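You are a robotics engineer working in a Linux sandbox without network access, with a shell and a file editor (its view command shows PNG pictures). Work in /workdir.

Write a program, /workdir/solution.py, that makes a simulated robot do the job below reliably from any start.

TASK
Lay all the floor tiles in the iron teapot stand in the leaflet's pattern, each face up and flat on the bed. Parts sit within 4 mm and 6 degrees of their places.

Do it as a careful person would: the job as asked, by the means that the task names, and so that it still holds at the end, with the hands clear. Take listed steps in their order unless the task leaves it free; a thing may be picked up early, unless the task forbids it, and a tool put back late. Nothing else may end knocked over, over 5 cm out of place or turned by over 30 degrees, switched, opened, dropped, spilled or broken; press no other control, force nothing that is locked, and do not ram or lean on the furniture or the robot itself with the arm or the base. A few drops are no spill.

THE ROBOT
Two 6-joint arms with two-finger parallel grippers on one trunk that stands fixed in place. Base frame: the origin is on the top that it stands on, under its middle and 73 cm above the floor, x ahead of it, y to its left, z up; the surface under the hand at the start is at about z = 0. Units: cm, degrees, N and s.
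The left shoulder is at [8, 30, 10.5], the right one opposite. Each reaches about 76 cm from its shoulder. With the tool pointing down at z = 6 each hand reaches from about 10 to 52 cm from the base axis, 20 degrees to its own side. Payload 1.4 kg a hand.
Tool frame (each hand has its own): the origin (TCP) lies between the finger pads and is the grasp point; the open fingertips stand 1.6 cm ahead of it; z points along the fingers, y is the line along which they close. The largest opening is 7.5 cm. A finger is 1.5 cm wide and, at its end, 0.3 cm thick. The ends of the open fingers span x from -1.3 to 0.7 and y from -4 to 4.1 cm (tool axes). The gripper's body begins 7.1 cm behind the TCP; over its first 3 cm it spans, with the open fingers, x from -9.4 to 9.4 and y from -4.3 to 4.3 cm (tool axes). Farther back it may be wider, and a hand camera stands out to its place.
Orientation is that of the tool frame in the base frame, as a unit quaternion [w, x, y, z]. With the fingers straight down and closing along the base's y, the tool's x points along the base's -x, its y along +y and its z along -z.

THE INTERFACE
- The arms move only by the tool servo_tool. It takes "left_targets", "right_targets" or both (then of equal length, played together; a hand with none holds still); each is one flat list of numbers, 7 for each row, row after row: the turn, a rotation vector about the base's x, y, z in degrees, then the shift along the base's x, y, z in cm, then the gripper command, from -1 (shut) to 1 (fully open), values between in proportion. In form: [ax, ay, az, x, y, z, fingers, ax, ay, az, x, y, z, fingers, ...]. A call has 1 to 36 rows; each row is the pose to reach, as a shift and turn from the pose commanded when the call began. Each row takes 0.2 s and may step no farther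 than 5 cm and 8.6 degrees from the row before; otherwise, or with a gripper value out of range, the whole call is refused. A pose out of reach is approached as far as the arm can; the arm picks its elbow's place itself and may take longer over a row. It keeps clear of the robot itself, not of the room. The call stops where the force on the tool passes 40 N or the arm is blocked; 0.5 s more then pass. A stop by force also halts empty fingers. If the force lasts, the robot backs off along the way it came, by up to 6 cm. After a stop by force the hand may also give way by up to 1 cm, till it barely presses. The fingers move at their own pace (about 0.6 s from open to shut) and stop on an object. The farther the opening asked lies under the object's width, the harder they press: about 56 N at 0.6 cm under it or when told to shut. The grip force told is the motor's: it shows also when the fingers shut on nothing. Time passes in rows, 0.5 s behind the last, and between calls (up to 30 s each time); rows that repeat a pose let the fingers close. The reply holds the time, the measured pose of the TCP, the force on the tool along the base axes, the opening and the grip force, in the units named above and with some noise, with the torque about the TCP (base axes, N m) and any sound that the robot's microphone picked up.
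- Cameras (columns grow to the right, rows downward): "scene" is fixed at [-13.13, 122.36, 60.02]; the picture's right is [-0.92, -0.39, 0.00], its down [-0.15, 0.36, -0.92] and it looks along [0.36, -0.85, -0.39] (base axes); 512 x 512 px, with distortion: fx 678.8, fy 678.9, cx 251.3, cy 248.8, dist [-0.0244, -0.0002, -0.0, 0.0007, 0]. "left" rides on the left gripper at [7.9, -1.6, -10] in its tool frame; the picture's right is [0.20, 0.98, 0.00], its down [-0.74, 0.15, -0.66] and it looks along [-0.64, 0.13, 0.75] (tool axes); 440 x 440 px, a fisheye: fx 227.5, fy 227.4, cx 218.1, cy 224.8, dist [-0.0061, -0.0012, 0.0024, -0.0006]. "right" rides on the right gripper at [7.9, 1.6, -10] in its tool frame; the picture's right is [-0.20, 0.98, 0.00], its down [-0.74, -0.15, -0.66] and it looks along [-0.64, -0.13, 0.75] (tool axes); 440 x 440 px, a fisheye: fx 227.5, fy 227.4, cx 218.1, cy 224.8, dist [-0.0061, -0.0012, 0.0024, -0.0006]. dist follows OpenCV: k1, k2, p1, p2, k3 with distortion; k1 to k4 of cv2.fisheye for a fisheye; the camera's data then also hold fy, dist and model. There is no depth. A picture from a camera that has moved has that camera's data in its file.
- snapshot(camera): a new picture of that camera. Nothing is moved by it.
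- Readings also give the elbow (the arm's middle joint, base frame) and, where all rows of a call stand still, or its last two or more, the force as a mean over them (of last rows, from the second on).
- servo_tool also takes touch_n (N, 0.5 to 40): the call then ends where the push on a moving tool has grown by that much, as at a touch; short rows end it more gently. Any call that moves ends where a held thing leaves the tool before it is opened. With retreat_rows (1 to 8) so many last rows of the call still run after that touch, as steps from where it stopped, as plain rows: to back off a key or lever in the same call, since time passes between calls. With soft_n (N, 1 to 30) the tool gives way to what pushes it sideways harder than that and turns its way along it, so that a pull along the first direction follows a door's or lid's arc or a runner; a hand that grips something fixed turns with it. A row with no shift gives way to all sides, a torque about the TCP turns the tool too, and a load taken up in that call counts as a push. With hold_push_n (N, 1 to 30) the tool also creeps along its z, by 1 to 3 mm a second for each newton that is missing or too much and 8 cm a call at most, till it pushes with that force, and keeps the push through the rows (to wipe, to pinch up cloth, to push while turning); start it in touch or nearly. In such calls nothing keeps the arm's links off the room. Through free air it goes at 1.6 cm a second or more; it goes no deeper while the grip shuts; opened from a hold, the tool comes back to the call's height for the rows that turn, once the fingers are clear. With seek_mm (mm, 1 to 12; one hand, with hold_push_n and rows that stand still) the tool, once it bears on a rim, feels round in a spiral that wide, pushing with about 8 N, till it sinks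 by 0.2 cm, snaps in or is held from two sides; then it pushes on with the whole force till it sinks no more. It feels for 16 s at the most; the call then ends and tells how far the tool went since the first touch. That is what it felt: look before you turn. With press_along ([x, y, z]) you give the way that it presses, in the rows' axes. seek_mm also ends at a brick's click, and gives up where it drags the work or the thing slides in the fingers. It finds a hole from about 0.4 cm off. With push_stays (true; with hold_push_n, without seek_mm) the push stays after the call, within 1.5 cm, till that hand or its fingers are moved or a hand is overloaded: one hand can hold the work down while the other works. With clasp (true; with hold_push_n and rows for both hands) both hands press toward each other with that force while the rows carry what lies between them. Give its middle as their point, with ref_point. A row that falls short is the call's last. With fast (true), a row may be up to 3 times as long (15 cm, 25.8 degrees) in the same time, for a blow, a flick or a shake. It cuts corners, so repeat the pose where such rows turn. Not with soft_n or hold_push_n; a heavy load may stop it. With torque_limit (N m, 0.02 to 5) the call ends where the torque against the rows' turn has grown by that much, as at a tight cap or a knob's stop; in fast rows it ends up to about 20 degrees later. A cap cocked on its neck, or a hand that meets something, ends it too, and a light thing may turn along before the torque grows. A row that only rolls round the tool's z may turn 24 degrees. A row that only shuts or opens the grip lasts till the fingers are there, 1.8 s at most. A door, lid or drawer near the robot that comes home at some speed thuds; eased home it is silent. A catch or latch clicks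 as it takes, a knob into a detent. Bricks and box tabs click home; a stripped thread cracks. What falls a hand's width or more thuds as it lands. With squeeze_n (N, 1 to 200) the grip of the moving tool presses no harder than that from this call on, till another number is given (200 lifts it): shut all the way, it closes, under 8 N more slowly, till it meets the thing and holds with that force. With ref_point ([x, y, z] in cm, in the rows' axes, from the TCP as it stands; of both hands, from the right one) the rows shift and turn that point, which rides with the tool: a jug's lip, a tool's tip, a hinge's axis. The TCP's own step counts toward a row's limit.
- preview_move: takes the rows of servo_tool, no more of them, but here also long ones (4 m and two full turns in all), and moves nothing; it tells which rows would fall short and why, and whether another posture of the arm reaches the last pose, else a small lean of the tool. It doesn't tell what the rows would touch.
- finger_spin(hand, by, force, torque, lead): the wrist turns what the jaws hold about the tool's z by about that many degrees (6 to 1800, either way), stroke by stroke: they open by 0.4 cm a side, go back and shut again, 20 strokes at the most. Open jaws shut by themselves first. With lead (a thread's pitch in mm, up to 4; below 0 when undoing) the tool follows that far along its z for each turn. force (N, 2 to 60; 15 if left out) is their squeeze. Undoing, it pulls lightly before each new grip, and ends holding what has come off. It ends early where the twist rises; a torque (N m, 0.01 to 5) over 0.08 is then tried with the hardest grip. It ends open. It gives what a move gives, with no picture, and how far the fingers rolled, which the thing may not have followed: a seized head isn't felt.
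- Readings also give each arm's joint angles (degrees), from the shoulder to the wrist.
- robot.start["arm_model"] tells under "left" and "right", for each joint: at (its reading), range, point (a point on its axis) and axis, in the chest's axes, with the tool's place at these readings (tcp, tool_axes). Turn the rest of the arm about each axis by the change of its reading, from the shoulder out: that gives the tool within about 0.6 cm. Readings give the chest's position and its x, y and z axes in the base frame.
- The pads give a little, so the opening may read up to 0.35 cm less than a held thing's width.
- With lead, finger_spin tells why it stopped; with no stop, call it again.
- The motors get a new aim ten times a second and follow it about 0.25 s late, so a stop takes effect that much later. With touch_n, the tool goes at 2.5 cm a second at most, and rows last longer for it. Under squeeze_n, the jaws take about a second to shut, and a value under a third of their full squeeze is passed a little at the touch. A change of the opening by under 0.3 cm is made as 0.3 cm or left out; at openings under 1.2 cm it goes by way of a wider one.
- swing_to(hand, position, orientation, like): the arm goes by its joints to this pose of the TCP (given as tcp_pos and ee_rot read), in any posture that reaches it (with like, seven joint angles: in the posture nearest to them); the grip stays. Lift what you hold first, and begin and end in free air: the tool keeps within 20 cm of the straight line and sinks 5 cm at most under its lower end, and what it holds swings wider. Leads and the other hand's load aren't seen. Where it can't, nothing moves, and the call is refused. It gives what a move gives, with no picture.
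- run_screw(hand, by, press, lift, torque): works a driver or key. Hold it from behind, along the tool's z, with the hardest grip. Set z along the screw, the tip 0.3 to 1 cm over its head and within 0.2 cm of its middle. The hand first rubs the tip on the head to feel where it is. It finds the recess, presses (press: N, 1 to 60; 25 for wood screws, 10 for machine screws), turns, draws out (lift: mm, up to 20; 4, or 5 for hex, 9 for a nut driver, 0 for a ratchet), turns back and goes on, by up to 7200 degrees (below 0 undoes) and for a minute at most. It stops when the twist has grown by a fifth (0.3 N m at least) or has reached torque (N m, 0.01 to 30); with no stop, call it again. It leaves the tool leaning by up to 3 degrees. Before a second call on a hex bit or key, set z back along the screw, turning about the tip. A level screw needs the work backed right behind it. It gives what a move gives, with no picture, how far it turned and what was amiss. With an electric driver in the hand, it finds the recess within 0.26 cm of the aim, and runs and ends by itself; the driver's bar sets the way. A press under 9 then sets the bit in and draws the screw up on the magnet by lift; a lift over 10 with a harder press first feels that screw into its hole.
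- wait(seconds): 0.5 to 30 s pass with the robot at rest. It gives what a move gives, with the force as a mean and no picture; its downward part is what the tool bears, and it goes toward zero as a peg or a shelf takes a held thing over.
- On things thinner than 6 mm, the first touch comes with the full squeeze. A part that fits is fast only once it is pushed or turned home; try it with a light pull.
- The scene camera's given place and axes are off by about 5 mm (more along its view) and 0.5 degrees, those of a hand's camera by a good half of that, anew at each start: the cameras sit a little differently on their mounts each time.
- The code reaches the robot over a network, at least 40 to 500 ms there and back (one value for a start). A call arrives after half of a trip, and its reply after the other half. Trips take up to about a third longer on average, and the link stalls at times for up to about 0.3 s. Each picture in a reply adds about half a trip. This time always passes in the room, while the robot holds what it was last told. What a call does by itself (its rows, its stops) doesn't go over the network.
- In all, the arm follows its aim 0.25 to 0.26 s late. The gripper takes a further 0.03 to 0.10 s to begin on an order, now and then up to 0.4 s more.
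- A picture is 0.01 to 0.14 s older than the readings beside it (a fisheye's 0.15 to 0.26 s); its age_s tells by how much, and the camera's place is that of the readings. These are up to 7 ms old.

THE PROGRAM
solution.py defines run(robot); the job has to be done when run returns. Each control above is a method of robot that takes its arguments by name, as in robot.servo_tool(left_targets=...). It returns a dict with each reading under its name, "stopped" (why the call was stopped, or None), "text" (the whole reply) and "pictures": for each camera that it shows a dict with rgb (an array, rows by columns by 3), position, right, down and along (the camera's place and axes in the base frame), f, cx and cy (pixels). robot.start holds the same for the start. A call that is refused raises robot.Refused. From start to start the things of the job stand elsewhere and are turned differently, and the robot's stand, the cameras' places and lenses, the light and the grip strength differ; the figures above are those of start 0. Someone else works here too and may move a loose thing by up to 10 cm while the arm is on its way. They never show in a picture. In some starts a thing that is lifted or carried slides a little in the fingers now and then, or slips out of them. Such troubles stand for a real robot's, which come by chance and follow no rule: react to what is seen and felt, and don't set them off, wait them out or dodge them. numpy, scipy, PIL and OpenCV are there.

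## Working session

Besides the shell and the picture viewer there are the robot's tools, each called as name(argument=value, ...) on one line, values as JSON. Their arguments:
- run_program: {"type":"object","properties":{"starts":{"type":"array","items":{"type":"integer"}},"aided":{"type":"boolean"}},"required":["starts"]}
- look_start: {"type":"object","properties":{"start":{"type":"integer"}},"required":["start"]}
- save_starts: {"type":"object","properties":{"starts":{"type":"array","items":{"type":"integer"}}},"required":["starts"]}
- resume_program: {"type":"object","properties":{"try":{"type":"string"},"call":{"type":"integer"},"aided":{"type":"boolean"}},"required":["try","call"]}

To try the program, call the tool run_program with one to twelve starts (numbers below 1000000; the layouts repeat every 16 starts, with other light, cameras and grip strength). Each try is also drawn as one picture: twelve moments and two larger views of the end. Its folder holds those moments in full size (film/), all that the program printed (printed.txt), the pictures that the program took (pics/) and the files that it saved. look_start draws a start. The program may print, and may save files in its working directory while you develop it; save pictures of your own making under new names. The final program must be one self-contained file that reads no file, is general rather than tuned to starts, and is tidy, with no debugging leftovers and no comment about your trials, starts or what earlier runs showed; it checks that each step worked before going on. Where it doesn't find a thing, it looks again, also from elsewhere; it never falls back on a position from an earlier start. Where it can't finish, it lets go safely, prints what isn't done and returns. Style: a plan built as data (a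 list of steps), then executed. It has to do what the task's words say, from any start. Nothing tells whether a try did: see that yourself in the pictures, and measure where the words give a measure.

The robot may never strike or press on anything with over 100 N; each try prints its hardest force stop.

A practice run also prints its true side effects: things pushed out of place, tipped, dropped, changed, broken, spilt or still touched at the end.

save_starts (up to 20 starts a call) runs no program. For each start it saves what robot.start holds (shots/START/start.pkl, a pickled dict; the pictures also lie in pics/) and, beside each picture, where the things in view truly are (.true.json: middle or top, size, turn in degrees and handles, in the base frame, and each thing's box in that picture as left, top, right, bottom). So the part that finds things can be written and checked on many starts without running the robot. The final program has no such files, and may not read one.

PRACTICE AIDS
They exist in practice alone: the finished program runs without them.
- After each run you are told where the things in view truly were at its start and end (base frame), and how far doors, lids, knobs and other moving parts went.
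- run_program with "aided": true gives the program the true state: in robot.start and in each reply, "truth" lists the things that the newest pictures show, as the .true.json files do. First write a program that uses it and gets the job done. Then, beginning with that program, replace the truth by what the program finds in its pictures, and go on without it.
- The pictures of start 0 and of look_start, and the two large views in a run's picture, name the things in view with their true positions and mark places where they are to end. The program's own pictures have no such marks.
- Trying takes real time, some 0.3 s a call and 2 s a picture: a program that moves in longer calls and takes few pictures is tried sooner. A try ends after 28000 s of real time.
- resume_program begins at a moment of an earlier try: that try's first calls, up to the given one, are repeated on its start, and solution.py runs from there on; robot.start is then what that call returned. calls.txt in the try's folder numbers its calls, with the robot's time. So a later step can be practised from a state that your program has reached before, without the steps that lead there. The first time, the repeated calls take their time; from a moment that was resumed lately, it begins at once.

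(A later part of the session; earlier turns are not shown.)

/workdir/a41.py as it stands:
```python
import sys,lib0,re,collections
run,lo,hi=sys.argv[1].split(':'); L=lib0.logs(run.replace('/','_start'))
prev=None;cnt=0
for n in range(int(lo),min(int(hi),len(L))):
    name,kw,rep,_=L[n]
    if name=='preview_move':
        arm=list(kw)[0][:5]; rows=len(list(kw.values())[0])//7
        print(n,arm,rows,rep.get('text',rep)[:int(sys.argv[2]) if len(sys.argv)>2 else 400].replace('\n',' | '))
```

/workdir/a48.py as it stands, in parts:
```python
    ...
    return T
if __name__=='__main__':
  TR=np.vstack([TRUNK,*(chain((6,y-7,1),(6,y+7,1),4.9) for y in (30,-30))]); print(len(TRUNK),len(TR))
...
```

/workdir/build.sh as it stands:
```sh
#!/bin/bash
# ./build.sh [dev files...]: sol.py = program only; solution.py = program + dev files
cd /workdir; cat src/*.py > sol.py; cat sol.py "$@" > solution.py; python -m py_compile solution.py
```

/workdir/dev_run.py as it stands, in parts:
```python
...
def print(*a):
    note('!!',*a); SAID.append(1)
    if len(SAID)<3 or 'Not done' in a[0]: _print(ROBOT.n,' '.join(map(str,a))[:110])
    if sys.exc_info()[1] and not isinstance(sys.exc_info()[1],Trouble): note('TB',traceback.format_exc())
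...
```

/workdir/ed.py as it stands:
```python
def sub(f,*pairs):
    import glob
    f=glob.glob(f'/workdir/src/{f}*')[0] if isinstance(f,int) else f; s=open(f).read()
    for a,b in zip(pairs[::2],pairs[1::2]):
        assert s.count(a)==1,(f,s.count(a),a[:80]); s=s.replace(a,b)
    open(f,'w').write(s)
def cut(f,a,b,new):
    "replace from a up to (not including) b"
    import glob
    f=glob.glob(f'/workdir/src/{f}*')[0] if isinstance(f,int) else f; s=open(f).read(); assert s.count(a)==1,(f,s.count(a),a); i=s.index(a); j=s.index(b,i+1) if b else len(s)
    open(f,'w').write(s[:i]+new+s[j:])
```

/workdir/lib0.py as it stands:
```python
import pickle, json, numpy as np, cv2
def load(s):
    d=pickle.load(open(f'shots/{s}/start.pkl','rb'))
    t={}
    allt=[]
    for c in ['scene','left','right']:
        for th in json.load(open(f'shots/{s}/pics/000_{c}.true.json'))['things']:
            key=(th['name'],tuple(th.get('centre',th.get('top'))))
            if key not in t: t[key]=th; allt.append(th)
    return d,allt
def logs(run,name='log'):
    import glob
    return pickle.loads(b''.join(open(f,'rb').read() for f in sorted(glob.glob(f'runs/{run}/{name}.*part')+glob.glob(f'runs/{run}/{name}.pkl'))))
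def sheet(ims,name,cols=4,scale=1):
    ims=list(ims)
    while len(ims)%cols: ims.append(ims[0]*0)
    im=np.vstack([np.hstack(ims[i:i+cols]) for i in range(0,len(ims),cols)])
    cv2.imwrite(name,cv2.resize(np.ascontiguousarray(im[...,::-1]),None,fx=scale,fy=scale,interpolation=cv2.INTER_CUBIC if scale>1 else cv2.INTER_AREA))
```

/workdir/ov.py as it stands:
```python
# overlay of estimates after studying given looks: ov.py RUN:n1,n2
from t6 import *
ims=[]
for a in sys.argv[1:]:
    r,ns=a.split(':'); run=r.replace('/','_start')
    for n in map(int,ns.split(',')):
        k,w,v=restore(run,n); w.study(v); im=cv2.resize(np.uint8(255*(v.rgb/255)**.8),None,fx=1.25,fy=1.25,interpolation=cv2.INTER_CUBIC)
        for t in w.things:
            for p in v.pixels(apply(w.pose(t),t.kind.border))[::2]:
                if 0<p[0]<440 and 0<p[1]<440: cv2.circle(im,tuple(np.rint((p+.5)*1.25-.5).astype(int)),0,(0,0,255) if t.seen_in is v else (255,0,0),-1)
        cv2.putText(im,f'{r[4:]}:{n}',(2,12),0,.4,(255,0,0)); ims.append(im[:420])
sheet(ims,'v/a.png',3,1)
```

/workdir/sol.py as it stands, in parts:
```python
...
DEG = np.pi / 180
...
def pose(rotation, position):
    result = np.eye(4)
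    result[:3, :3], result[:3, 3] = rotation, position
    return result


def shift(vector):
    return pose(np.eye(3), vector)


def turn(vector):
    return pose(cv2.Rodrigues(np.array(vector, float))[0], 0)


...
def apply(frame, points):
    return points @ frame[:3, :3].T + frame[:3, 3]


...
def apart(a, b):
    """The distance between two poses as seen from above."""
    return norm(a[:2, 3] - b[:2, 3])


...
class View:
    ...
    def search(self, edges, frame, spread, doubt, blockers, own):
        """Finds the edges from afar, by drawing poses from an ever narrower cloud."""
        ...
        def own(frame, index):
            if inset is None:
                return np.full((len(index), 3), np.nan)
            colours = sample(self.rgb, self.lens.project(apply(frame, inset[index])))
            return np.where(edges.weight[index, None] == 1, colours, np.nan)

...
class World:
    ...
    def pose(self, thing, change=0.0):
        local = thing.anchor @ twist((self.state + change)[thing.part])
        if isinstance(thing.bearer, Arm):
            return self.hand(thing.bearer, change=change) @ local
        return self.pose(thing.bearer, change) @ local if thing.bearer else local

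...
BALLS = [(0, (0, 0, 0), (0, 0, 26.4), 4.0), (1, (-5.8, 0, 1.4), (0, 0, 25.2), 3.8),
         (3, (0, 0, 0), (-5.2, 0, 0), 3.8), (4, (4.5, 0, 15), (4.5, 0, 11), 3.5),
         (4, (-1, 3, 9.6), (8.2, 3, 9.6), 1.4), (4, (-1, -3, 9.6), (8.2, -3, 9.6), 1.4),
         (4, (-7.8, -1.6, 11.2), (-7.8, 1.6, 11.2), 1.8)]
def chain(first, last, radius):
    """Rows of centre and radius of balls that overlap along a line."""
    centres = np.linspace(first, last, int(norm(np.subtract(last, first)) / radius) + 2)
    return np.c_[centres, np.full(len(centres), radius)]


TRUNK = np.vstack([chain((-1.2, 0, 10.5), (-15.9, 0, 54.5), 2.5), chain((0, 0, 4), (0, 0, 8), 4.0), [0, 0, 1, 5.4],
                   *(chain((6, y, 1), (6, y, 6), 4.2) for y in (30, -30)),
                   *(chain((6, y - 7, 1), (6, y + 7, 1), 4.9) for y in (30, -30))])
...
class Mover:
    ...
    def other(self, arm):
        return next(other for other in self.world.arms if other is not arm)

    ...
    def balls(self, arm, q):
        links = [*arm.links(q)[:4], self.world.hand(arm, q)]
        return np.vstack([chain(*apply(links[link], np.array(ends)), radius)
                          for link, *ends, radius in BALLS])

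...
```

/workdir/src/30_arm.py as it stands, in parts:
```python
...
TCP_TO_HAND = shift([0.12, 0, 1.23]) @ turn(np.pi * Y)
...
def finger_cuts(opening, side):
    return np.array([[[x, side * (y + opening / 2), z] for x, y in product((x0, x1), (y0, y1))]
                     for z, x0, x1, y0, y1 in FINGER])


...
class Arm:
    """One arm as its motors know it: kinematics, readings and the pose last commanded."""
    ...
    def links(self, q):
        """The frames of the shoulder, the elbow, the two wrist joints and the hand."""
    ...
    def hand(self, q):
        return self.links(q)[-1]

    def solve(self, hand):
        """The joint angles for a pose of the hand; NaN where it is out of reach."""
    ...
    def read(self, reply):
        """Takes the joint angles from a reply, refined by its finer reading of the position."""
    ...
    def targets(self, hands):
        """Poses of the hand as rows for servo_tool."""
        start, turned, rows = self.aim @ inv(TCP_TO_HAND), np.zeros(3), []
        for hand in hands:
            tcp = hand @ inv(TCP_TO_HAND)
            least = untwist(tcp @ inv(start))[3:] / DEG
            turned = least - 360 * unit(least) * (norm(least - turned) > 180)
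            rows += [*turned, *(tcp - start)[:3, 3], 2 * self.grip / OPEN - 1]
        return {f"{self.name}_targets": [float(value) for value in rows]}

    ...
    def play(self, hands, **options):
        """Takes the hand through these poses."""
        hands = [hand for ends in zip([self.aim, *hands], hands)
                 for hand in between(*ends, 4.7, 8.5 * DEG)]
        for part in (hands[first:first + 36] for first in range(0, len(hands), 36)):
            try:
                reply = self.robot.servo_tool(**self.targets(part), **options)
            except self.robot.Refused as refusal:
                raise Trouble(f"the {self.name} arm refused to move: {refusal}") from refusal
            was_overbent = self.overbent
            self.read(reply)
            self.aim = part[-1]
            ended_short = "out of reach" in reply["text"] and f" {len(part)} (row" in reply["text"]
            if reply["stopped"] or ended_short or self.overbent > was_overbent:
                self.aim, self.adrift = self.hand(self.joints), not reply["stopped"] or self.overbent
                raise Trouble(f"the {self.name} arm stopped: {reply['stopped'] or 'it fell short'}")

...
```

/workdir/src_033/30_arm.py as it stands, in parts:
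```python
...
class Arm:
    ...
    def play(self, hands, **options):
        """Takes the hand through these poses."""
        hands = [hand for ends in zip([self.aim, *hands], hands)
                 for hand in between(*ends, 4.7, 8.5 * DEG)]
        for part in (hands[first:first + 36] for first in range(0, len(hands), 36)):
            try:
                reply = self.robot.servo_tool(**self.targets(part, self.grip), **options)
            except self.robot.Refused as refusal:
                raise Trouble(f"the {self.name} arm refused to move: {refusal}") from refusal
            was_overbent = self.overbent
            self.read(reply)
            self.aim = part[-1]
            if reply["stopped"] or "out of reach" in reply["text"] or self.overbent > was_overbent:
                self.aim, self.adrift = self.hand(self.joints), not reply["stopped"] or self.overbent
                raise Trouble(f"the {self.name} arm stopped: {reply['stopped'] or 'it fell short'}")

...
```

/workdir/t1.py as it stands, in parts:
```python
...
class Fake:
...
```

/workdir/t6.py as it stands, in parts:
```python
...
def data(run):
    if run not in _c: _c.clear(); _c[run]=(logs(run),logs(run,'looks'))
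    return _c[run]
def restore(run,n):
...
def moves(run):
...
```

```bash
cd /workdir; for s in 156 140 92 60; do echo == $s; tail -n +2 runs/034_start$s/trace.txt | cut -c1-170 | head -20; done; head -1 runs/034_start156/trace.txt | tr ';' '\n' | grep large; python3 a41.py 034/92:49:146 210 | awk 'NR<14 || NR%8==0'
```

```text
== 156
  53 push large triangle [  0.27  20.49 116.39] left tilt 20 [-1.77  1.77  0.  ]
  66   sink []
  71 confirm large triangle [ -0.78  21.56 116.36]
  80   confirm GONE
== 140
  51 push large triangle [  0.29  20.56 116.07] left tilt 35 [-0. -5.  0.]
  56 !! near: the left hand can't come down to a large triangle
  64   find_stand stand [34.07 -5.66 89.97]
  85 push large triangle [  0.32  20.56 116.13] right tilt 20 [-1.77  1.77  0.  ]
  99   sink []
 112 push large triangle [  0.06  20.98 120.34] left tilt 35 [ 1.91 -4.62  0.  ]
 120   sink []
 125 confirm large triangle [  1.74  17.12 120.37]
 136   confirm GONE
 142 !! take the hands away: the left arm has no free way
 148 !! take the hands away: the left arm has no free way
 154 !! take the hands away: the left arm has no free way
 154 !! Not done: take the hands away
== 92
  51 push large triangle [  0.28  20.55 116.12] left tilt 35 [-0. -5.  0.]
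  56 !! near: the left hand can't come down to a large triangle
  64   find_stand stand [34.11 -5.67 89.94]
  85 push large triangle [  0.31  20.54 116.17] right tilt 20 [-1.77  1.77  0.  ]
  98   sink []
 110 push large triangle [ -0.17  21.13 116.87] left tilt 35 [ 1.91 -4.62  0.  ]
 118   sink []
 123 confirm large triangle [  1.45  17.3  116.93]
 131   confirm GONE
 136 !! take the hands away: the left arm has no free way
 142 !! take the hands away: the left arm has no free way
 145 !! take the hands away: the left arm stopped: stopped in row 3 (left hand): the force on the tool passed its limit at 52 N (the readings are from after the stop); th
 145 !! Not done: take the hands away
== 60
  53 push large triangle [  0.29  20.55 116.1 ] left tilt 35 [-0. -5.  0.]
  58 !! near: the left hand can't come down to a large triangle
  66   find_stand stand [34.1  -5.67 89.91]
  87 push large triangle [  0.31  20.52 116.17] right tilt 20 [-1.77  1.77  0.  ]
 100   sink []
 112 push large triangle [  0.08  20.87 120.65] left tilt 35 [ 1.91 -4.62  0.  ]
 120   sink []
 125 confirm large triangle [  1.71  17.13 120.58]
 133   confirm GONE
 139 !! take the hands away: the left arm has no free way
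 145 !! take the hands away: the left arm has no free way
 151 !! take the hands away: the left arm has no free way
 151 !! Not done: take the hands away
 large triangle [ 51.78  27.15 137.42]8
 large triangle [  0.27  20.49 116.39]3
 large triangle [ 33.32 -35.67  92.5 ]7
 large triangle [  37.33  -46.97 -167.61]7
51 left_ 24 every row is in reach
52 left_ 22 every row is in reach
55 left_ 5 left hand would fall short: row 4, 5 (row 4: the arm would meet the robot's body; short by 4.3 cm and 0.0 degrees; no clear posture reaches the last pose from here; it does with the tool turned by [-7.0, 13.0, 
56 left_ 23 left hand would fall short: row 22, 23 (row 22: the arm would meet the robot's body; short by 4.3 cm and 0.0 degrees; no clear posture reaches the last pose from here; it does with the tool turned by [-7.0, 13.
57 left_ 22 every row is in reach
59 left_ 3 every row is in reach
61 right 25 every row is in reach
65 left_ 3 every row is in reach
67 right 25 every row is in reach
69 left_ 3 every row is in reach
72 left_ 3 every row is in reach
74 right 27 right hand would fall short: row 26, 27 (row 26: the arm would meet the robot's body; short by 4.7 cm and 0.0 degrees; another posture of the arm reaches the last pose)
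75 left_ 3 every row is in reach
81 left_ 3 every row is in reach
107 left_ 24 left hand would fall short: row 24 (row 24: the arm would meet the robot's body; short by 2.5 cm and 0.0 degrees; no clear posture reaches the last pose from here; it does with the tool turned by [-10.0, 11.0, 
129 left_ 3 every row is in reach
```

```bash
cd /workdir && python3 tr.py 034/121 | cut -c1-200 | head -60
```

```text
034/121  [c blue 1.2,-17.2]
55 small l35: [74 the fingers missed a small triangle]
87 small l35: [99 the fingers missed a small triangle]
111 push small 14,-23 t20 5,-2 [c GONE ]
144 red r-25: ok
183 small l35: [195 the fingers missed a small triangle]
230 small l35: [242 the fingers missed a small triangle]
258 push small 14,-23 t20 4,4 [261 the left hand can't come down to a small triangle]
304 push small 14,-23 t35 5,-2
322 push small 13,-27 t35 4,4 [330 the left arm stopped: it fell short]
360 push small 13,-27 t35 4,-4 [363 a small triangle doesn't lie as it was last seen]
455 push small 13,-26 t45 0,5
501 push small 13,-22 t20 2,5 [506 the left hand can't come down to a small triangle]
523 push small 13,-22 t35 2,5 [526 the right hand can't come down to a small triangle]
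593 push small 13,-22 t58 2,5 [598 the left hand can't come down to a small triangle]
617 push small 13,-22 t35 4,-4
642 push blue 1,-17 t20 4,4
670 blue r0: [681 the right arm stopped: stopped in row 7 (right hand): the held thing left the tool; the co] [c GONE ] [703 a blue flower doesn't lie where it was set down] [c blue 4.5,-13.4]
746 large r0: ok
783 blue r0: [795 the right arm stopped: stopped in row 6 (right hand): the held thing left the tool; the co] [c GONE ] [815 a blue flower doesn't lie where it was set down] [c blue 4.7,-12.6]
924 blue r-12: ok
```

```bash
cd /workdir && cat a27.py; python3 a27.py 034/92:108:146 | cut -c1-200; python3 a41.py 034/92:106:146 230; python3 - <<'EOF'
import lib0
L=lib0.logs('034_start92'); print([n for n,l in enumerate(L) if l[0]=='snapshot' and n>48])
EOF
```

```text
# true hand pose per call
from t6 import *
for a in sys.argv[1:]:
    r,lo,hi=a.split(':'); run=r.replace('/','_start'); L,K=data(run); M=moves(run); k,w,v=restore(run,max(n for n in K if n<=int(lo))); print(r)
    for n in range(int(lo),int(hi)+1):
        if n in M:
            A,c,q,rep=M[n]; A=[x for x in w.arms if x.name==A.name][0]; H=w.hand(A,q); C=w.hand(A,c)
            print(n,'at',H[:3,3],'lean %.1f/%.1f'%(tilt_of(H)/DEG,tilt_of(C)/DEG),'cmd-at',(C-H)[:3,3].round(1),'open',rep[A.name+'_gripper_width'],'F',rep[A.name+'_wrist_force'])
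034/92
112 at [ 0.13 23.49  6.14] lean 30.4/29.4 cmd-at [-0.1 -0.6 -0.2] open 0.0 F [0.0, -0.3, 1.2]
115 at [-1.27 21.84  3.55] lean 17.5/15.3 cmd-at [-0.3 -0.3 -0.1] open 0.0 F [-2.3, -1.9, 1.2]
116 at [-1.23 22.12  3.3 ] lean 17.3/15.3 cmd-at [-0.4 -0.6  0.2] open 0.0 F [-0.3, 0.0, -1.7]
117 at [ 0.39 23.67  1.65] lean 32.0/30.7 cmd-at [-0.2 -0.8 -0.2] open 0.0 F [0.9, 0.9, 3.2]
118 at [ 0.27 23.52  1.81] lean 30.7/27.8 cmd-at [-0.4 -0.9 -0. ] open 0.0 F [-0.5, -1.9, -0.7]
119 at [ 1.78 21.85  2.16] lean 28.8/26.1 cmd-at [-0.7 -0.7  0.4] open 0.0 F [0.6, 1.0, -1.2]
120 at [ 2.38 19.97  1.68] lean 34.5/31.0 cmd-at [-0.4 -2.  -0.6] open 0.0 F [-0.3, 3.8, 2.2]
121 at [ 2.48 19.7   1.68] lean 34.2/21.7 cmd-at [ 0.2 -3.2  2.1] open 0.0 F [0.4, 4.1, 0.9]
122 at [ 2.49 19.7   1.68] lean 34.2/41.5 cmd-at [0.5 1.  2.2] open 0.0 F [0.0, 4.0, 0.7]
125 at [ 2.46 19.65  1.56] lean 34.5/27.3 cmd-at [-0.4 -1.2 -2.1] open 0.0 F [-3.6, 1.3, 10.0]
126 at [ 2.47 19.64  1.55] lean 34.4/41.5 cmd-at [0.5 1.  2.2] open 0.0 F [-3.6, 0.1, 11.4]
128 at [ 2.34 22.09  1.66] lean 31.9/0.9 cmd-at [ 9.5 19.   6.3] open 0.0 F [-1.5, -0.1, 0.9]
130 at [ 2.35 22.    1.66] lean 31.6/31.9 cmd-at [-0.   0.1 -0. ] open 0.0 F [-2.7, -1.0, 1.9]
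132 at [ 2.01 20.9   1.6 ] lean 36.6/32.5 cmd-at [-10.4 -19.8  -8.7] open 0.0 F [1.6, 4.9, 5.8]
133 at [ 1.99 20.86  1.59] lean 36.6/45.9 cmd-at [0.6 1.3 2.2] open 0.0 F [2.4, 4.8, 5.3]
134 at [ 2.41 20.33  0.45] lean 43.2/33.5 cmd-at [-1.3 -1.7 -1.1] open 0.0 F [0.8, 2.2, 11.0]
135 at [ 2.44 20.33  0.45] lean 43.4/51.2 cmd-at [0.5 1.  2.3] open 0.0 F [0.8, 2.1, 12.5]
137 at [ 2.44 20.32  0.45] lean 43.3/42.2 cmd-at [-0.2 -1.7 -3.4] open 0.0 F [0.1, 2.7, 12.9]
138 at [ 2.43 20.33  0.45] lean 43.3/51.1 cmd-at [0.7 1.1 3.4] open 0.0 F [1.2, 0.7, 12.0]
139 at [ 2.41 20.33  0.41] lean 43.9/35.7 cmd-at [-0.7 -1.2 -3.4] open 0.0 F [0.0, 1.7, 19.4]
140 at [ 2.41 20.33  0.41] lean 43.9/51.7 cmd-at [0.7 1.1 3.4] open 0.0 F [-0.1, 1.4, 18.8]
143 at [ 2.39 20.35  0.38] lean 44.0/36.8 cmd-at [-0.7 -1.2 -3.4] open 0.0 F [-1.1, 1.7, 22.8]
144 at [ 2.39 20.35  0.38] lean 44.0/51.8 cmd-at [0.7 1.2 3.5] open 0.0 F [-0.8, 2.6, 22.7]
145 at [ 2.57 20.44  1.04] lean 47.5/36.5 cmd-at [-0.9 -1.2 -4.2] open 0.0 F [-2.6, -2.2, 4.3]
107 left_ 24 left hand would fall short: row 24 (row 24: the arm would meet the robot's body; short by 2.5 cm and 0.0 degrees; no clear posture reaches the last pose from here; it does with the tool turned by [-10.0, 11.0, 2.0] degrees about t
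108 left_ 25 left hand would fall short: row 25 (row 25: the arm would meet the robot's body; short by 2.6 cm and 0.0 degrees; no clear posture reaches the last pose from here; it does with the tool turned by [-10.0, 11.0, 2.0] degrees about t
109 left_ 27 left hand would fall short: row 17, 18, 19, 20, 21, 22, 23, 24, 25, 26, 27 (row 17: the arm would meet the robot's body; short by 1.2 cm and 6.0 degrees; another posture of the arm reaches the last pose)
110 left_ 24 every row is in reach
111 left_ 22 every row is in reach
114 left_ 5 every row is in reach
124 left_ 24 left hand would fall short: row 4, 5, 6, 7, 8, 9, 10, 11, 12, 13, 14, 15, 16, 17, 18, 19, 20, 21, 22, 23, 24 (row 4: the arm would meet the robot's body; short by 1.0 cm and 4.0 degrees; another posture of the arm reaches the last
127 left_ 24 left hand would fall short: row 3, 4, 5, 6, 7, 8, 9, 10, 11, 12, 13, 14, 15, 16, 17, 18, 19, 20, 21, 22, 23, 24 (row 3: the arm would meet the robot's body; short by 2.3 cm and 9.0 degrees; no clear posture reaches the last pose f
129 left_ 3 every row is in reach
131 right 24 right hand would fall short: row 22, 23, 24 (row 22: the arm would meet the other arm; short by 1.6 cm and 3.0 degrees; no clear posture reaches the last pose from here)
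136 left_ 24 left hand would fall short: row 2, 3, 4, 5, 6, 7, 8, 9, 10, 11, 12, 13, 14, 15, 16, 17, 18, 19, 20, 21, 22, 23, 24 (row 2: the arm would meet the robot's body; short by 2.6 cm and 12.0 degrees; no clear posture reaches the last po
141 left_ 22 left hand would fall short: row 6, 7, 8, 9, 10, 11, 12, 13, 14, 15, 16, 17, 18, 19, 20, 21, 22 (row 6: the arm would meet the robot's body; short by 2.9 cm and 7.0 degrees; no clear posture reaches the last pose from here)
142 left_ 24 left hand would fall short: row 18, 19, 20, 21, 22, 23, 24 (row 18: the arm would meet the robot's body; short by 0.9 cm and 3.0 degrees; no clear posture reaches the last pose from here)
[54, 64, 91, 103, 113, 123]
```

```bash
cd /workdir && cat > a50.py <<'EOF'
import lib0,glob,re,sys
for r in sys.argv[1:]:
    L=lib0.logs(r.replace('/','_start'))
    for n,(name,kw,rep,_) in enumerate(L):
        if name=='servo_tool' and 'text' in rep and re.search('reach|meet|short|clear|lean',rep['text']):
            print(r,n,len(list(kw.values())[0])//7,[l for l in rep['text'].split('\n') if re.search('reach|meet|short|clear|lean',l)])
EOF
python3 a50.py 034/92 034/156 034/140 034/121| cut -c1-330 | head -50
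```

```text
034/92 53 21 ["left hand out of reach, approached as far as the arm can: row 18 (row 18: the arm would meet the robot's body; short by 1.1 cm and 6.0 degrees)"]
034/92 112 22 ['the left forearm leant on something, up to 9 N']
034/92 121 8 ["left hand out of reach, approached as far as the arm can: row 1 (row 1: the arm would meet the robot's body; short by 0.8 cm and 6.0 degrees)"]
034/92 122 5 ["left hand out of reach, approached as far as the arm can: row 1 (row 1: the arm would meet the robot's body; short by 0.8 cm and 3.0 degrees)"]
034/92 125 7 ["left hand out of reach, approached as far as the arm can: row 1 (row 1: the arm would meet the robot's body; short by 2.4 cm and 1.0 degrees)"]
034/92 126 5 ["left hand out of reach, approached as far as the arm can: row 1 (row 1: the arm would meet the robot's body; short by 0.8 cm and 3.0 degrees)"]
034/92 128 24 ["left hand out of reach, approached as far as the arm can: row 6 (row 6: the arm would meet the robot's body; short by 1.4 cm and 6.0 degrees)"]
034/92 132 21 ["left hand out of reach, approached as far as the arm can: row 3 (row 3: the arm would meet the robot's body; short by 1.6 cm and 8.0 degrees)"]
034/92 133 5 ["left hand out of reach, approached as far as the arm can: row 1 (row 1: the arm would meet the robot's body; short by 0.8 cm and 3.0 degrees)"]
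034/92 134 8 ["left hand out of reach, approached as far as the arm can: row 2 (row 2: the arm would meet the robot's body; short by 0.6 cm and 3.0 degrees)"]
034/92 135 5 ["left hand out of reach, approached as far as the arm can: row 1 (row 1: the arm would meet the robot's body; short by 0.8 cm and 3.0 degrees)"]
034/92 137 8 ["left hand out of reach, approached as far as the arm can: row 1 (row 1: the arm would meet the robot's body; short by 2.4 cm and 8.0 degrees)"]
034/92 138 6 ["left hand out of reach, approached as far as the arm can: row 1 (row 1: the arm would meet the robot's body; short by 0.8 cm and 2.0 degrees)"]
034/92 139 8 ["left hand out of reach, approached as far as the arm can: row 1 (row 1: the arm would meet the robot's body; short by 1.2 cm and 0.0 degrees)"]
034/92 140 6 ["left hand out of reach, approached as far as the arm can: row 1 (row 1: the arm would meet the robot's body; short by 0.9 cm and 2.0 degrees)"]
034/92 143 8 ["left hand out of reach, approached as far as the arm can: row 1 (row 1: the arm would meet the robot's body; short by 2.0 cm and 0.0 degrees)"]
034/92 144 6 ["left hand out of reach, approached as far as the arm can: row 1 (row 1: the arm would meet the robot's body; short by 0.9 cm and 2.0 degrees)"]
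034/156 68 25 ["left hand out of reach, approached as far as the arm can: row 22 (row 22: the arm would meet the robot's body; short by 0.4 cm and 0.0 degrees)"]
034/140 53 21 ["left hand out of reach, approached as far as the arm can: row 18 (row 18: the arm would meet the robot's body; short by 1.6 cm and 8.0 degrees)"]
034/140 114 23 ['the left forearm leant on something, up to 5 N']
034/140 123 8 ["left hand out of reach, approached as far as the arm can: row 1 (row 1: the arm would meet the robot's body; short by 1.2 cm and 8.0 degrees)"]
034/140 124 5 ["left hand out of reach, approached as far as the arm can: row 1 (row 1: the arm would meet the robot's body; short by 0.8 cm and 3.0 degrees)"]
034/140 129 7 ['the left forearm leant on something, up to 5 N']
034/140 133 25 ["left hand out of reach, approached as far as the arm can: row 6 (row 6: the arm would meet the robot's body; short by 1.3 cm and 6.0 degrees)"]
034/140 137 21 ["left hand out of reach, approached as far as the arm can: row 4 (row 4: the arm would meet the robot's body; short by 1.0 cm and 5.0 degrees)"]
034/140 138 5 ["left hand out of reach, approached as far as the arm can: row 1 (row 1: the arm would meet the robot's body; short by 0.4 cm and 1.0 degrees)"]
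034/140 139 10 ["left hand out of reach, approached as far as the arm can: row 1 (row 1: the arm would meet the robot's body; short by 1.4 cm and 6.0 degrees)"]
034/140 140 6 ["left hand out of reach, approached as far as the arm can: row 1 (row 1: the arm would meet the robot's body; short by 0.8 cm and 1.0 degrees)"]
034/140 143 7 ["left hand out of reach, approached as far as the arm can: row 1 (row 1: the arm would meet the robot's body; short by 4.4 cm and 0.0 degrees)"]
034/140 144 6 ["left hand out of reach, approached as far as the arm can: row 1 (row 1: the arm would meet the robot's body; short by 0.8 cm and 1.0 degrees)"]
034/140 145 7 ["left hand out of reach, approached as far as the arm can: row 1 (row 1: the arm would meet the robot's body; short by 4.6 cm and 0.0 degrees)"]
034/140 146 6 ["left hand out of reach, approached as far as the arm can: row 1 (row 1: the arm would meet the robot's body; short by 0.9 cm and 1.0 degrees)"]
034/140 149 7 ["left hand out of reach, approached as far as the arm can: row 1 (row 1: the arm would meet the robot's body; short by 4.6 cm and 0.0 degrees)"]
034/140 150 6 ["left hand out of reach, approached as far as the arm can: row 1 (row 1: the arm would meet the robot's body; short by 0.9 cm and 1.0 degrees)"]
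034/140 151 7 ["left hand out of reach, approached as far as the arm can: row 1 (row 1: the arm would meet the robot's body; short by 4.5 cm and 0.0 degrees)"]
034/140 152 6 ["left hand out of reach, approached as far as the arm can: row 1 (row 1: the arm would meet the robot's body; short by 0.8 cm and 1.0 degrees)"]
034/121 69 28 ["left hand out of reach, approached as far as the arm can: row 2 (row 2: the arm would meet the robot's body; short by 1.2 cm and 2.0 degrees)"]
034/121 70 5 ["left hand out of reach, approached as far as the arm can: row 1 (row 1: the arm would meet the robot's body; short by 1.2 cm and 1.0 degrees)"]
034/121 94 28 ["left hand out of reach, approached as far as the arm can: row 2 (row 2: the arm would meet the robot's body; short by 1.0 cm and 2.0 degrees)"]
034/121 95 5 ["left hand out of reach, approached as far as the arm can: row 1 (row 1: the arm would meet the robot's body; short by 1.3 cm and 1.0 degrees)"]
034/121 101 34 ['left hand out of reach, approached as far as the arm can: row 30 (row 30: joint 4 at its end (1 is at the shoulder); short by 2.5 cm and 7.0 degrees)']
034/121 113 31 ['left hand out of reach, approached as far as the arm can: row 26 (row 26: joint 4 at its end (1 is at the shoulder); short by 1.2 cm and 1.0 degrees)']
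034/121 122 4 ["left hand out of reach, approached as far as the arm can: row 3 (row 3: the arm can't take that pose from this posture; short by 1.1 cm and 1.0 degrees)"]
034/121 124 9 ["left hand out of reach, approached as far as the arm can: row 1 (row 1: the arm can't take that pose from this posture; short by 0.9 cm and 1.0 degrees)"]
034/121 125 3 ["left hand out of reach, approached as far as the arm can: row 1 (row 1: the arm can't take that pose from this posture; short by 0.7 cm and 1.0 degrees)"]
034/121 330 1 ["left hand out of reach, approached as far as the arm can: row 1 (row 1: the arm would meet the robot's body; short by 2.9 cm and 3.0 degrees)"]
```

```bash
cd /workdir && python3 - <<'EOF'
from ed import *
sub(30,'''            ended_short = "out of reach" in reply["text"] and f" {len(part)} (row" in reply["text"]
            if reply["stopped"] or ended_short or self.overbent > was_overbent:
''','''            if reply["stopped"] or "out of reach" in reply["text"] or self.overbent > was_overbent:
''')
EOF
python3 a50.py $(ls -d runs/0{28,31,33,34}_start* | sed 's/runs.//; s/_start/\//') | grep leant | cut -c1-200
```

```text
034/140 114 23 ['the left forearm leant on something, up to 5 N']
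034/140 129 7 ['the left forearm leant on something, up to 5 N']
034/60 114 22 ['the left forearm leant on something, up to 8 N']
034/92 112 22 ['the left forearm leant on something, up to 9 N']
```

```bash
cd /workdir && ./build.sh && cat > a51.py <<'EOF'
from t6 import *
def detail(k,arm,q,op):
    m,w=k.mover,k.world; o=m.other(arm)
    cuts=np.hstack([finger_cuts(op,sd) for sd in (1,-1)]); tips=apply(w.hand(arm,q),np.vstack([*cuts,*(cuts[1:]+cuts[:-1])/2])); own=m.balls(arm,q)
    names=sum([[f'L{i}']*len(chain(*e,r)) for i,(kk,*e,r) in enumerate(BALLS)],[])[4:]+['tip']*len(tips)
    B=np.vstack([own[4:]+[0,0,0,.7],np.c_[tips,0*tips[:,0]]]); out=''
    for nm,T in (('trunk',TRUNK),('other',m.balls(o,o.parked))):
        D=norm(B[:,None,:3]-T[:,:3],axis=2)-T[:,3]-B[:,3:]; i,j=np.unravel_index(D.argmin(),D.shape); out+=f' {nm} {D.min():.1f} {names[i]}-{T[j,:3].round(0)}'
    sh,_,_,wr,h=arm.links(q)
    return out+f' cam {norm((inv(sh)@h@arm.mount)[:2,3])-7.3:.1f} wrist {apart(wr,shift(arm.base))+.4*max(h[2,3],6)-20.4:.1f} up {norm(tips[:,None]-own[:6,:3],axis=2).min()-6:.1f}'
if __name__=='__main__':
  for a in sys.argv[1:]:
    r,lo,hi=a.split(':'); run=r.replace('/','_start'); L,K=data(run); M=moves(run); k,w,v=restore(run,max(n for n in K if n<=int(lo)))
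    for n in range(int(lo),int(hi)+1):
        if n in M:
            A,c,q,rep=M[n]; A=[x for x in w.arms if x.name==A.name][0]
            print(n,(c/DEG).round(0),((c-q)/DEG).round(1),w.hand(A,c)[:3,3],detail(k,A,c,0))
EOF
python3 a51.py 034/92:112:122 034/60:114:114 034/156:56:70 | cut -c1-220; python3 ov.py 034/92:113,123 034/156:57,71
```

```text
112 [127.  -8. 130.  84.  99.  61.] [-0.  -0.1 -0.2 -1.   0.7  0.1] [-0.01 22.93  5.93]  trunk 2.6 tip-[ 6. 23.  1.] other 28.3 L1-[  2. -23.  35.] cam 7.2 wrist 1.4 up 2.0
115 [125. -16. 136.  72.  95.  57.] [-0.7 -1.   0.3 -1.3 -0.9 -1.5] [-1.59 21.53  3.5 ]  trunk 3.0 tip-[ 6. 23.  1.] other 30.0 L2-[  2. -23.  35.] cam 6.9 wrist -0.7 up 2.7
116 [125. -16. 136.  72.  95.  57.] [-0.5 -0.8 -0.6 -0.8 -0.3 -1. ] [-1.59 21.53  3.5 ]  trunk 3.0 tip-[ 6. 23.  1.] other 30.0 L2-[  2. -23.  35.] cam 6.9 wrist -0.7 up 2.7
117 [127.  -1. 136.  73.  99.  61.] [ 0.1 -0.3 -0.5 -1.   1.1  0.3] [ 0.23 22.91  1.47]  trunk 0.5 tip-[ 6. 23.  1.] other 29.1 L1-[  2. -23.  35.] cam 6.8 wrist 1.5 up 2.6
118 [126.  -4. 136.  73.  99.  60.] [-0.2 -1.6 -0.5 -1.2  0.4 -0.4] [-0.14 22.63  1.8 ]  trunk 1.0 tip-[ 6. 23.  1.] other 29.1 L1-[  2. -23.  35.] cam 6.9 wrist 1.1 up 2.6
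119 [111.  -4. 135.  74.  95.  56.] [-0.2 -1.1 -1.3 -0.1 -1.4 -1.3] [ 1.12 21.13  2.54]  trunk 0.3 tip-[ 6. 23.  1.] other 24.9 L1-[  2. -23.  35.] cam 6.9 wrist 1.6 up 3.0
120 [116.   6. 130.  70. 104.  50.] [-0.6  0.  -1.3 -3.3  1.  -1.4] [ 1.98 17.99  1.05]  trunk -0.7 L2-[-3.  0. 15.] other 24.1 L1-[  2. -23.  35.] cam 6.6 wrist 4.9 up 5.9
121 [103.  -2. 127.  74.  98.  48.] [-12.6  -7.8  -3.7  -0.   -5.2  -3.6] [ 2.67 16.54  3.79]  trunk -1.9 L2-[-4.  0. 17.] other 21.4 L1-[  2. -23.  35.] cam 7.2 wrist 4.2 up 6.1
122 [116.   9. 127.  82. 103.  51.] [-0.3  3.3 -3.6  8.4  0.2 -0.2] [ 3.03 20.71  3.92]  trunk -1.6 L1-[-5.  0. 22.] other 23.1 L1-[  2. -23.  35.] cam 5.8 wrist 4.9 up 3.5
114 [126.  -8. 131.  84.  98.  62.] [-0.  -0.5  0.3 -1.5  0.   0.1] [-0.09 23.13  5.85]  trunk 2.6 tip-[ 6. 23.  1.] other 28.2 L1-[  2. -23.  35.] cam 7.4 wrist 1.1 up 2.0
59 [ 81. -12. 135.  68.  92.  71.] [ 0.4 -0.7  0.8 -0.7  0.3  0.6] [ 5.39 15.72  2.62]  trunk 2.4 tip-[ 6. 23.  1.] other 25.1 L2-[  3. -25.  28.] cam 10.7 wrist 0.8 up 5.5
60 [ 81. -12. 135.  68.  92.  71.] [-0.1  0.1 -0.1  0.   0.  -0.3] [ 5.39 15.72  2.62]  trunk 2.4 tip-[ 6. 23.  1.] other 25.1 L2-[  3. -25.  28.] cam 10.7 wrist 0.8 up 5.5
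61 [ 81.  -1. 136.  68.  92.  71.] [-0.2  1.1 -0.1 -0.  -0.1 -0.4] [ 5.16 17.36  0.47]  trunk 0.7 tip-[ 6. 23.  1.] other 24.4 L1-[  2. -23.  35.] cam 10.7 wrist 2.4 up 5.5
62 [ 81.  -1. 136.  68.  92.  71.] [-0.2  0.8 -0.1 -0.  -0.1 -0.4] [ 5.16 17.38  0.45]  trunk 0.7 tip-[ 6. 23.  1.] other 24.4 L1-[  2. -23.  35.] cam 10.7 wrist 2.4 up 5.5
63 [ 81.  -1. 136.  68.  92.  71.] [-0.3  0.9 -0.1 -0.  -0.2 -0.4] [ 5.15 17.44  0.38]  trunk 0.6 tip-[ 6. 23.  1.] other 24.4 L1-[  2. -23.  35.] cam 10.7 wrist 2.4 up 5.5
64 [ 81.  -0. 136.  68.  92.  71.] [-0.2  0.8 -0.1 -0.1 -0.2 -0.4] [ 5.14 17.49  0.33]  trunk 0.6 tip-[ 6. 23.  1.] other 24.4 L1-[  2. -23.  35.] cam 10.7 wrist 2.5 up 5.5
65 [ 81.   0. 136.  68.  92.  71.] [-0.2  1.   0.  -0.2 -0.2 -0.4] [ 5.13 17.58  0.24]  trunk 0.5 tip-[ 6. 23.  1.] other 24.3 L1-[  3. -24.  31.] cam 10.7 wrist 2.5 up 5.5
66 [ 81.   0. 136.  68.  92.  71.] [-0.3  1.2  0.  -0.2 -0.2 -0.4] [ 5.12 17.61  0.2 ]  trunk 0.5 tip-[ 6. 23.  1.] other 24.3 L1-[  3. -24.  31.] cam 10.7 wrist 2.5 up 5.5
67 [ 81.  -1. 136.  68.  93.  72.] [ 0.  -0.1  0.1  0.1  0.2 -0. ] [ 5.23 17.49  0.46]  trunk 0.5 tip-[ 6. 23.  1.] other 24.4 L1-[  2. -23.  35.] cam 10.7 wrist 2.3 up 5.4
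68 [ 86.  -8. 140.  70.  90.  76.] [ 1.9 -1.9  1.6  1.  -1.1  1.9] [ 3.22 19.36  0.87]  trunk -0.7 tip-[ 6. 23.  1.] other 26.0 L1-[  2. -23.  35.] cam 10.1 wrist -0.1 up 3.9
69 [ 82. -12. 137.  67.  93.  72.] [-0.8  0.1 -1.2 -1.2  1.  -1.4] [ 5.08 16.4   1.92]  trunk 1.7 tip-[ 6. 23.  1.] other 25.5 L2-[  3. -25.  28.] cam 10.4 wrist 0.5 up 5.1
70 [ 81.  -9. 130.  79.  93.  72.] [-0.9  1.4 -1.8  0.1  1.2 -1.4] [ 5.06 17.47  5.22]  trunk 2.0 tip-[ 6. 23.  1.] other 24.1 L1-[  2. -23.  35.] cam 10.8 wrist 1.4 up 4.9Traceback (most recent call last):
  File "/workdir/ov.py", line 7, in <module>
    k,w,v=restore(run,n); w.study(v); im=cv2.resize(np.uint8(255*(v.rgb/255)**.8),None,fx=1.25,fy=1.25,interpolation=cv2.INTER_CUBIC)
          ~~~~~~~^^^^^^^
  File "/workdir/t6.py", line 10, in restore
    L,K=data(run); d=K[n]; k=Worker(Fake(L[0][2])); w=k.world
                     ~^^^
KeyError: 57
```

```bash
cd /workdir && cat > a52.py <<'EOF'
from a51 import *
def rows_of(run):
    L=data(run)[0]; r=Fake(L[0][2]); arms=[Arm(r,'left',1),Arm(r,'right',-1)]; out={}
    for n,(name,kw,rep,_) in enumerate(L):
        for a in arms:
            k=a.name+'_targets'
            if k in kw and name=='servo_tool' and 'stopped' in rep:
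                t=a.aim@inv(TCP_TO_HAND); a.read(rep); R=np.array(kw[k]).reshape(-1,7)
                H=[pose(turn(row[:3]*DEG)[:3,:3]@t[:3,:3],t[:3,3]+row[3:6])@TCP_TO_HAND for row in R]; a.aim=H[-1]
                out[n]=(a.name,H,rep)
                if rep['stopped'] or 'out of reach' in rep['text']: a.aim=a.hand(a.joints)
    return out
if __name__=='__main__':
  for a in sys.argv[1:]:
    r,n=a.split(':'); n=int(n); run=r.replace('/','_start'); L,K=data(run); k,w,v=restore(run,max(m for m in K if m<=n)); nm,H,rep=rows_of(run)[n]; A=[x for x in w.arms if x.name==nm][0]
    print(a)
    for h in H[-11:-2]:
        c=A.solve(h); print((c/DEG).round(0),w.hand(A,c)[:3,3],'W %.1f'%apart(A.links(c)[3],shift(A.base)),detail(k,A,c,0))
EOF
python3 a52.py 034/92:112 034/140:114 034/92:53 | cut -c1-200; for r in 028/121 033/137; do python3 tr.py $r | grep -E "push|\[[0-9]" | cut -c1-170; done
```

```text
034/92:112
[ 57.  -7. 122.  84.  89.  42.] [10.57 18.01  8.51] W 21.2  trunk 5.0 tip-[ 6. 23.  1.] other 29.0 L1-[  2. -23.  35.] cam 7.1 wrist 4.4 up 4.6
[ 65.  -6. 122.  84.  90.  44.] [ 8.85 17.73  8.17] W 21.2  trunk 4.3 tip-[ 6. 23.  1.] other 26.1 L1-[  2. -23.  35.] cam 7.2 wrist 4.3 up 4.4
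[ 74.  -6. 123.  84.  91.  46.] [ 7.16 17.76  7.84] W 21.1  trunk 3.7 tip-[ 6. 23.  1.] other 23.8 L1-[  2. -23.  35.] cam 7.4 wrist 4.0 up 4.2
[ 82.  -6. 124.  84.  93.  49.] [ 5.53 18.08  7.51] W 20.9  trunk 3.2 tip-[ 6. 23.  1.] other 22.2 L1-[  2. -23.  35.] cam 7.4 wrist 3.8 up 4.0
[ 91.  -6. 125.  84.  94.  51.] [ 4.04 18.67  7.18] W 20.7  trunk 2.9 tip-[ 6. 23.  1.] other 21.5 L1-[  2. -23.  35.] cam 7.5 wrist 3.4 up 3.6
[100.  -6. 126.  84.  95.  53.] [ 2.7  19.49  6.86] W 20.4  trunk 1.1 L2-[-4.  0. 20.] other 21.9 L1-[  2. -23.  35.] cam 7.4 wrist 3.0 up 3.3
[109.  -7. 127.  84.  96.  56.] [ 1.57 20.5   6.55] W 20.0  trunk 0.0 L2-[-4.  0. 20.] other 23.3 L1-[  2. -23.  35.] cam 7.4 wrist 2.5 up 2.9
[118.  -7. 129.  84.  98.  58.] [ 0.66 21.67  6.24] W 19.6  trunk 1.6 L2-[-4.  0. 20.] other 25.5 L1-[  2. -23.  35.] cam 7.3 wrist 2.0 up 2.4
[127.  -8. 130.  84.  99.  61.] [-0.01 22.93  5.93] W 19.1  trunk 2.6 tip-[ 6. 23.  1.] other 28.3 L1-[  2. -23.  35.] cam 7.2 wrist 1.4 up 2.0
034/140:114
[ 62.  -6. 122.  84.  89.  44.] [ 9.48 17.52  8.29] W 21.4  trunk 4.7 tip-[ 6. 23.  1.] other 27.1 L1-[  2. -23.  35.] cam 7.4 wrist 4.5 up 4.8
[ 70.  -6. 123.  84.  91.  46.] [ 7.79 17.52  7.95] W 21.3  trunk 4.0 tip-[ 6. 23.  1.] other 24.6 L1-[  2. -23.  35.] cam 7.5 wrist 4.3 up 4.5
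[ 78.  -6. 124.  84.  92.  48.] [ 6.17 17.82  7.62] W 21.0  trunk 3.4 tip-[ 6. 23.  1.] other 22.8 L1-[  2. -23.  35.] cam 7.5 wrist 3.9 up 4.2
[ 87.  -6. 125.  84.  93.  50.] [ 4.67 18.39  7.29] W 20.7  trunk 3.0 tip-[ 6. 23.  1.] other 21.8 L1-[  2. -23.  35.] cam 7.4 wrist 3.5 up 3.8
[ 96.  -6. 126.  84.  94.  52.] [ 3.34 19.19  6.97] W 20.4  trunk 2.4 L2-[-4.  0. 17.] other 21.8 L1-[  2. -23.  35.] cam 7.3 wrist 3.0 up 3.3
[104.  -7. 127.  84.  96.  54.] [ 2.2  20.19  6.65] W 19.9  trunk 0.5 L2-[-4.  0. 20.] other 22.8 L1-[  2. -23.  35.] cam 7.2 wrist 2.4 up 2.8
[113.  -8. 129.  84.  97.  57.] [ 1.29 21.34  6.34] W 19.4  trunk 0.9 L2-[-4.  0. 20.] other 24.7 L1-[  2. -23.  35.] cam 7.1 wrist 1.8 up 2.3
[122.  -9. 130.  84.  99.  59.] [ 0.63 22.59  6.03] W 18.8  trunk 2.2 tip-[ 6. 23.  1.] other 27.2 L1-[  2. -23.  35.] cam 6.9 wrist 1.1 up 1.8
[124.  -9. 131.  84.  99.  60.] [ 0.54 22.8   5.98] W 18.7  trunk 2.3 tip-[ 6. 23.  1.] other 27.7 L1-[  2. -23.  35.] cam 6.8 wrist 1.0 up 1.7
380 push small 14,-23 t20 5,0 [386 the left hand can't come down to a small triangle]
395 small l35: [398 the left hand can't come down to a small triangle]
421 push small 14,-23 t35 5,-2
438 push small 17,-26 t35 5,2 [c small 20.4,-25.2]
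583 red r-25: [586 the right hand can't come down to a red flower]
401 push small 14,-23 t20 5,0 [407 the left hand can't come down to a small triangle]
416 small l35: [419 the left hand can't come down to a small triangle]
442 push small 14,-23 t35 5,-2
458 push small 17,-27 t35 5,0
474 small r-12: [480 a small triangle doesn't lie as it was last seen]
902 blue r0: goal 0.1,-0.9 si 0.0,1.6,5 un 0.3,0.9,8 sl 0.4,-0.0,8 | -0.6,-0.2,9 => -1.1,-0.1 0.0 [c short 38.4,-35.1] [c small 31.9,-13.9] [944 SR 0.6,-1.7 [-0.23] [c smTraceback (most recent call last):
  File "/workdir/a52.py", line 15, in <module>
    r,n=a.split(':'); n=int(n); run=r.replace('/','_start'); L,K=data(run); k,w,v=restore(run,max(m for m in K if m<=n)); nm,H,rep=rows_of(run)[n]; A=[x for x in w.arms if x.name==nm][0]
                                                                                              ~~~^^^^^^^^^^^^^^^^^^^^^^
ValueError: max() iterable argument is empty
```

```bash
cd /workdir && cat > a53.py <<'EOF'
from a52 import *
import glob
POLE=TRUNK[:20]; print(TRUNK[18:24])
names=sum([[f'L{i}']*len(chain(*e,r)) for i,(kk,*e,r) in enumerate(BALLS)],[])[4:]
for d in sorted(glob.glob('runs/03[134]_start*')+glob.glob('runs/028_start121')):
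    run=d[5:]; L,K=data(run); k,w,v=restore(run,sorted(K)[len(K)//2]); best={}
    for n,(nm,H,rep) in rows_of(run).items():
        A=[x for x in w.arms if x.name==nm][0]
        for h in H[::1 if len(H)!=28 else 9]:
            if h[0,3]>20: continue
            c=A.solve(h)
            if np.isnan(c).any(): continue
            B=k.mover.balls(A,c)[4:]; D=norm(B[:,None,:3]-POLE[:,:3],axis=2)-POLE[:,3]-B[:,3:]-.7
            for i,nn in enumerate(names):
                if D[i].min()<min(1.3,best.get(nn,(9,))[0]): best[nn]=(round(D[i].min(),1),n,int(POLE[D[i].argmin(),2]))
    print(run,{a:tuple(map(float,b)) for a,b in best.items()})
EOF
python3 a53.py | cut -c1-200
```

```text
[[-15.13   0.    52.18   2.5 ]
 [-15.9    0.    54.5    2.5 ]
 [  0.     0.     4.     4.  ]
 [  0.     0.     6.     4.  ]
 [  0.     0.     8.     4.  ]
 [  0.     0.     1.     5.4 ]]
028_start121 {}
031_start128 {}
031_start129 {'L6': (0.8, 999.0, 10.0)}
031_start130 {'L2': (-0.1, 1182.0, 22.0), 'L1': (1.1, 1176.0, 26.0), 'L5': (0.5, 1210.0, 10.0)}
031_start131 {'L6': (1.2, 732.0, 10.0)}
031_start132 {}
031_start133 {}
031_start136 {}
031_start140 {'L6': (1.0, 368.0, 10.0), 'L5': (1.1, 916.0, 17.0)}
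031_start143 {}
031_start146 {}
031_start152 {}
033_start134 {}
033_start135 {}
033_start137 {}
033_start138 {}
033_start139 {'L6': (0.7, 158.0, 10.0)}
033_start141 {'L2': (0.8, 670.0, 26.0), 'L6': (0.1, 681.0, 15.0)}
033_start142 {}
033_start156 {'L2': (1.2, 1183.0, 26.0), 'L6': (0.1, 1993.0, 10.0)}
033_start161 {}
033_start163 {}
033_start164 {}
033_start210 {'L1': (-0.2, 1168.0, 26.0), 'L2': (-1.4, 1170.0, 22.0), 'L4': (0.9, 1195.0, 15.0), 'L5': (0.4, 1209.0, 12.0)}
034_start116 {'L6': (1.1, 71.0, 15.0)}
034_start118 {}
034_start121 {}
034_start134 {}
034_start140 {'L2': (-3.4, 123.0, 15.0), 'L1': (-1.8, 124.0, 22.0)}
034_start141 {}
034_start156 {}
034_start60 {'L2': (-3.0, 123.0, 15.0), 'L1': (-2.0, 135.0, 22.0)}
034_start86 {}
034_start92 {'L2': (-3.5, 121.0, 15.0), 'L1': (-1.9, 133.0, 22.0)}
```

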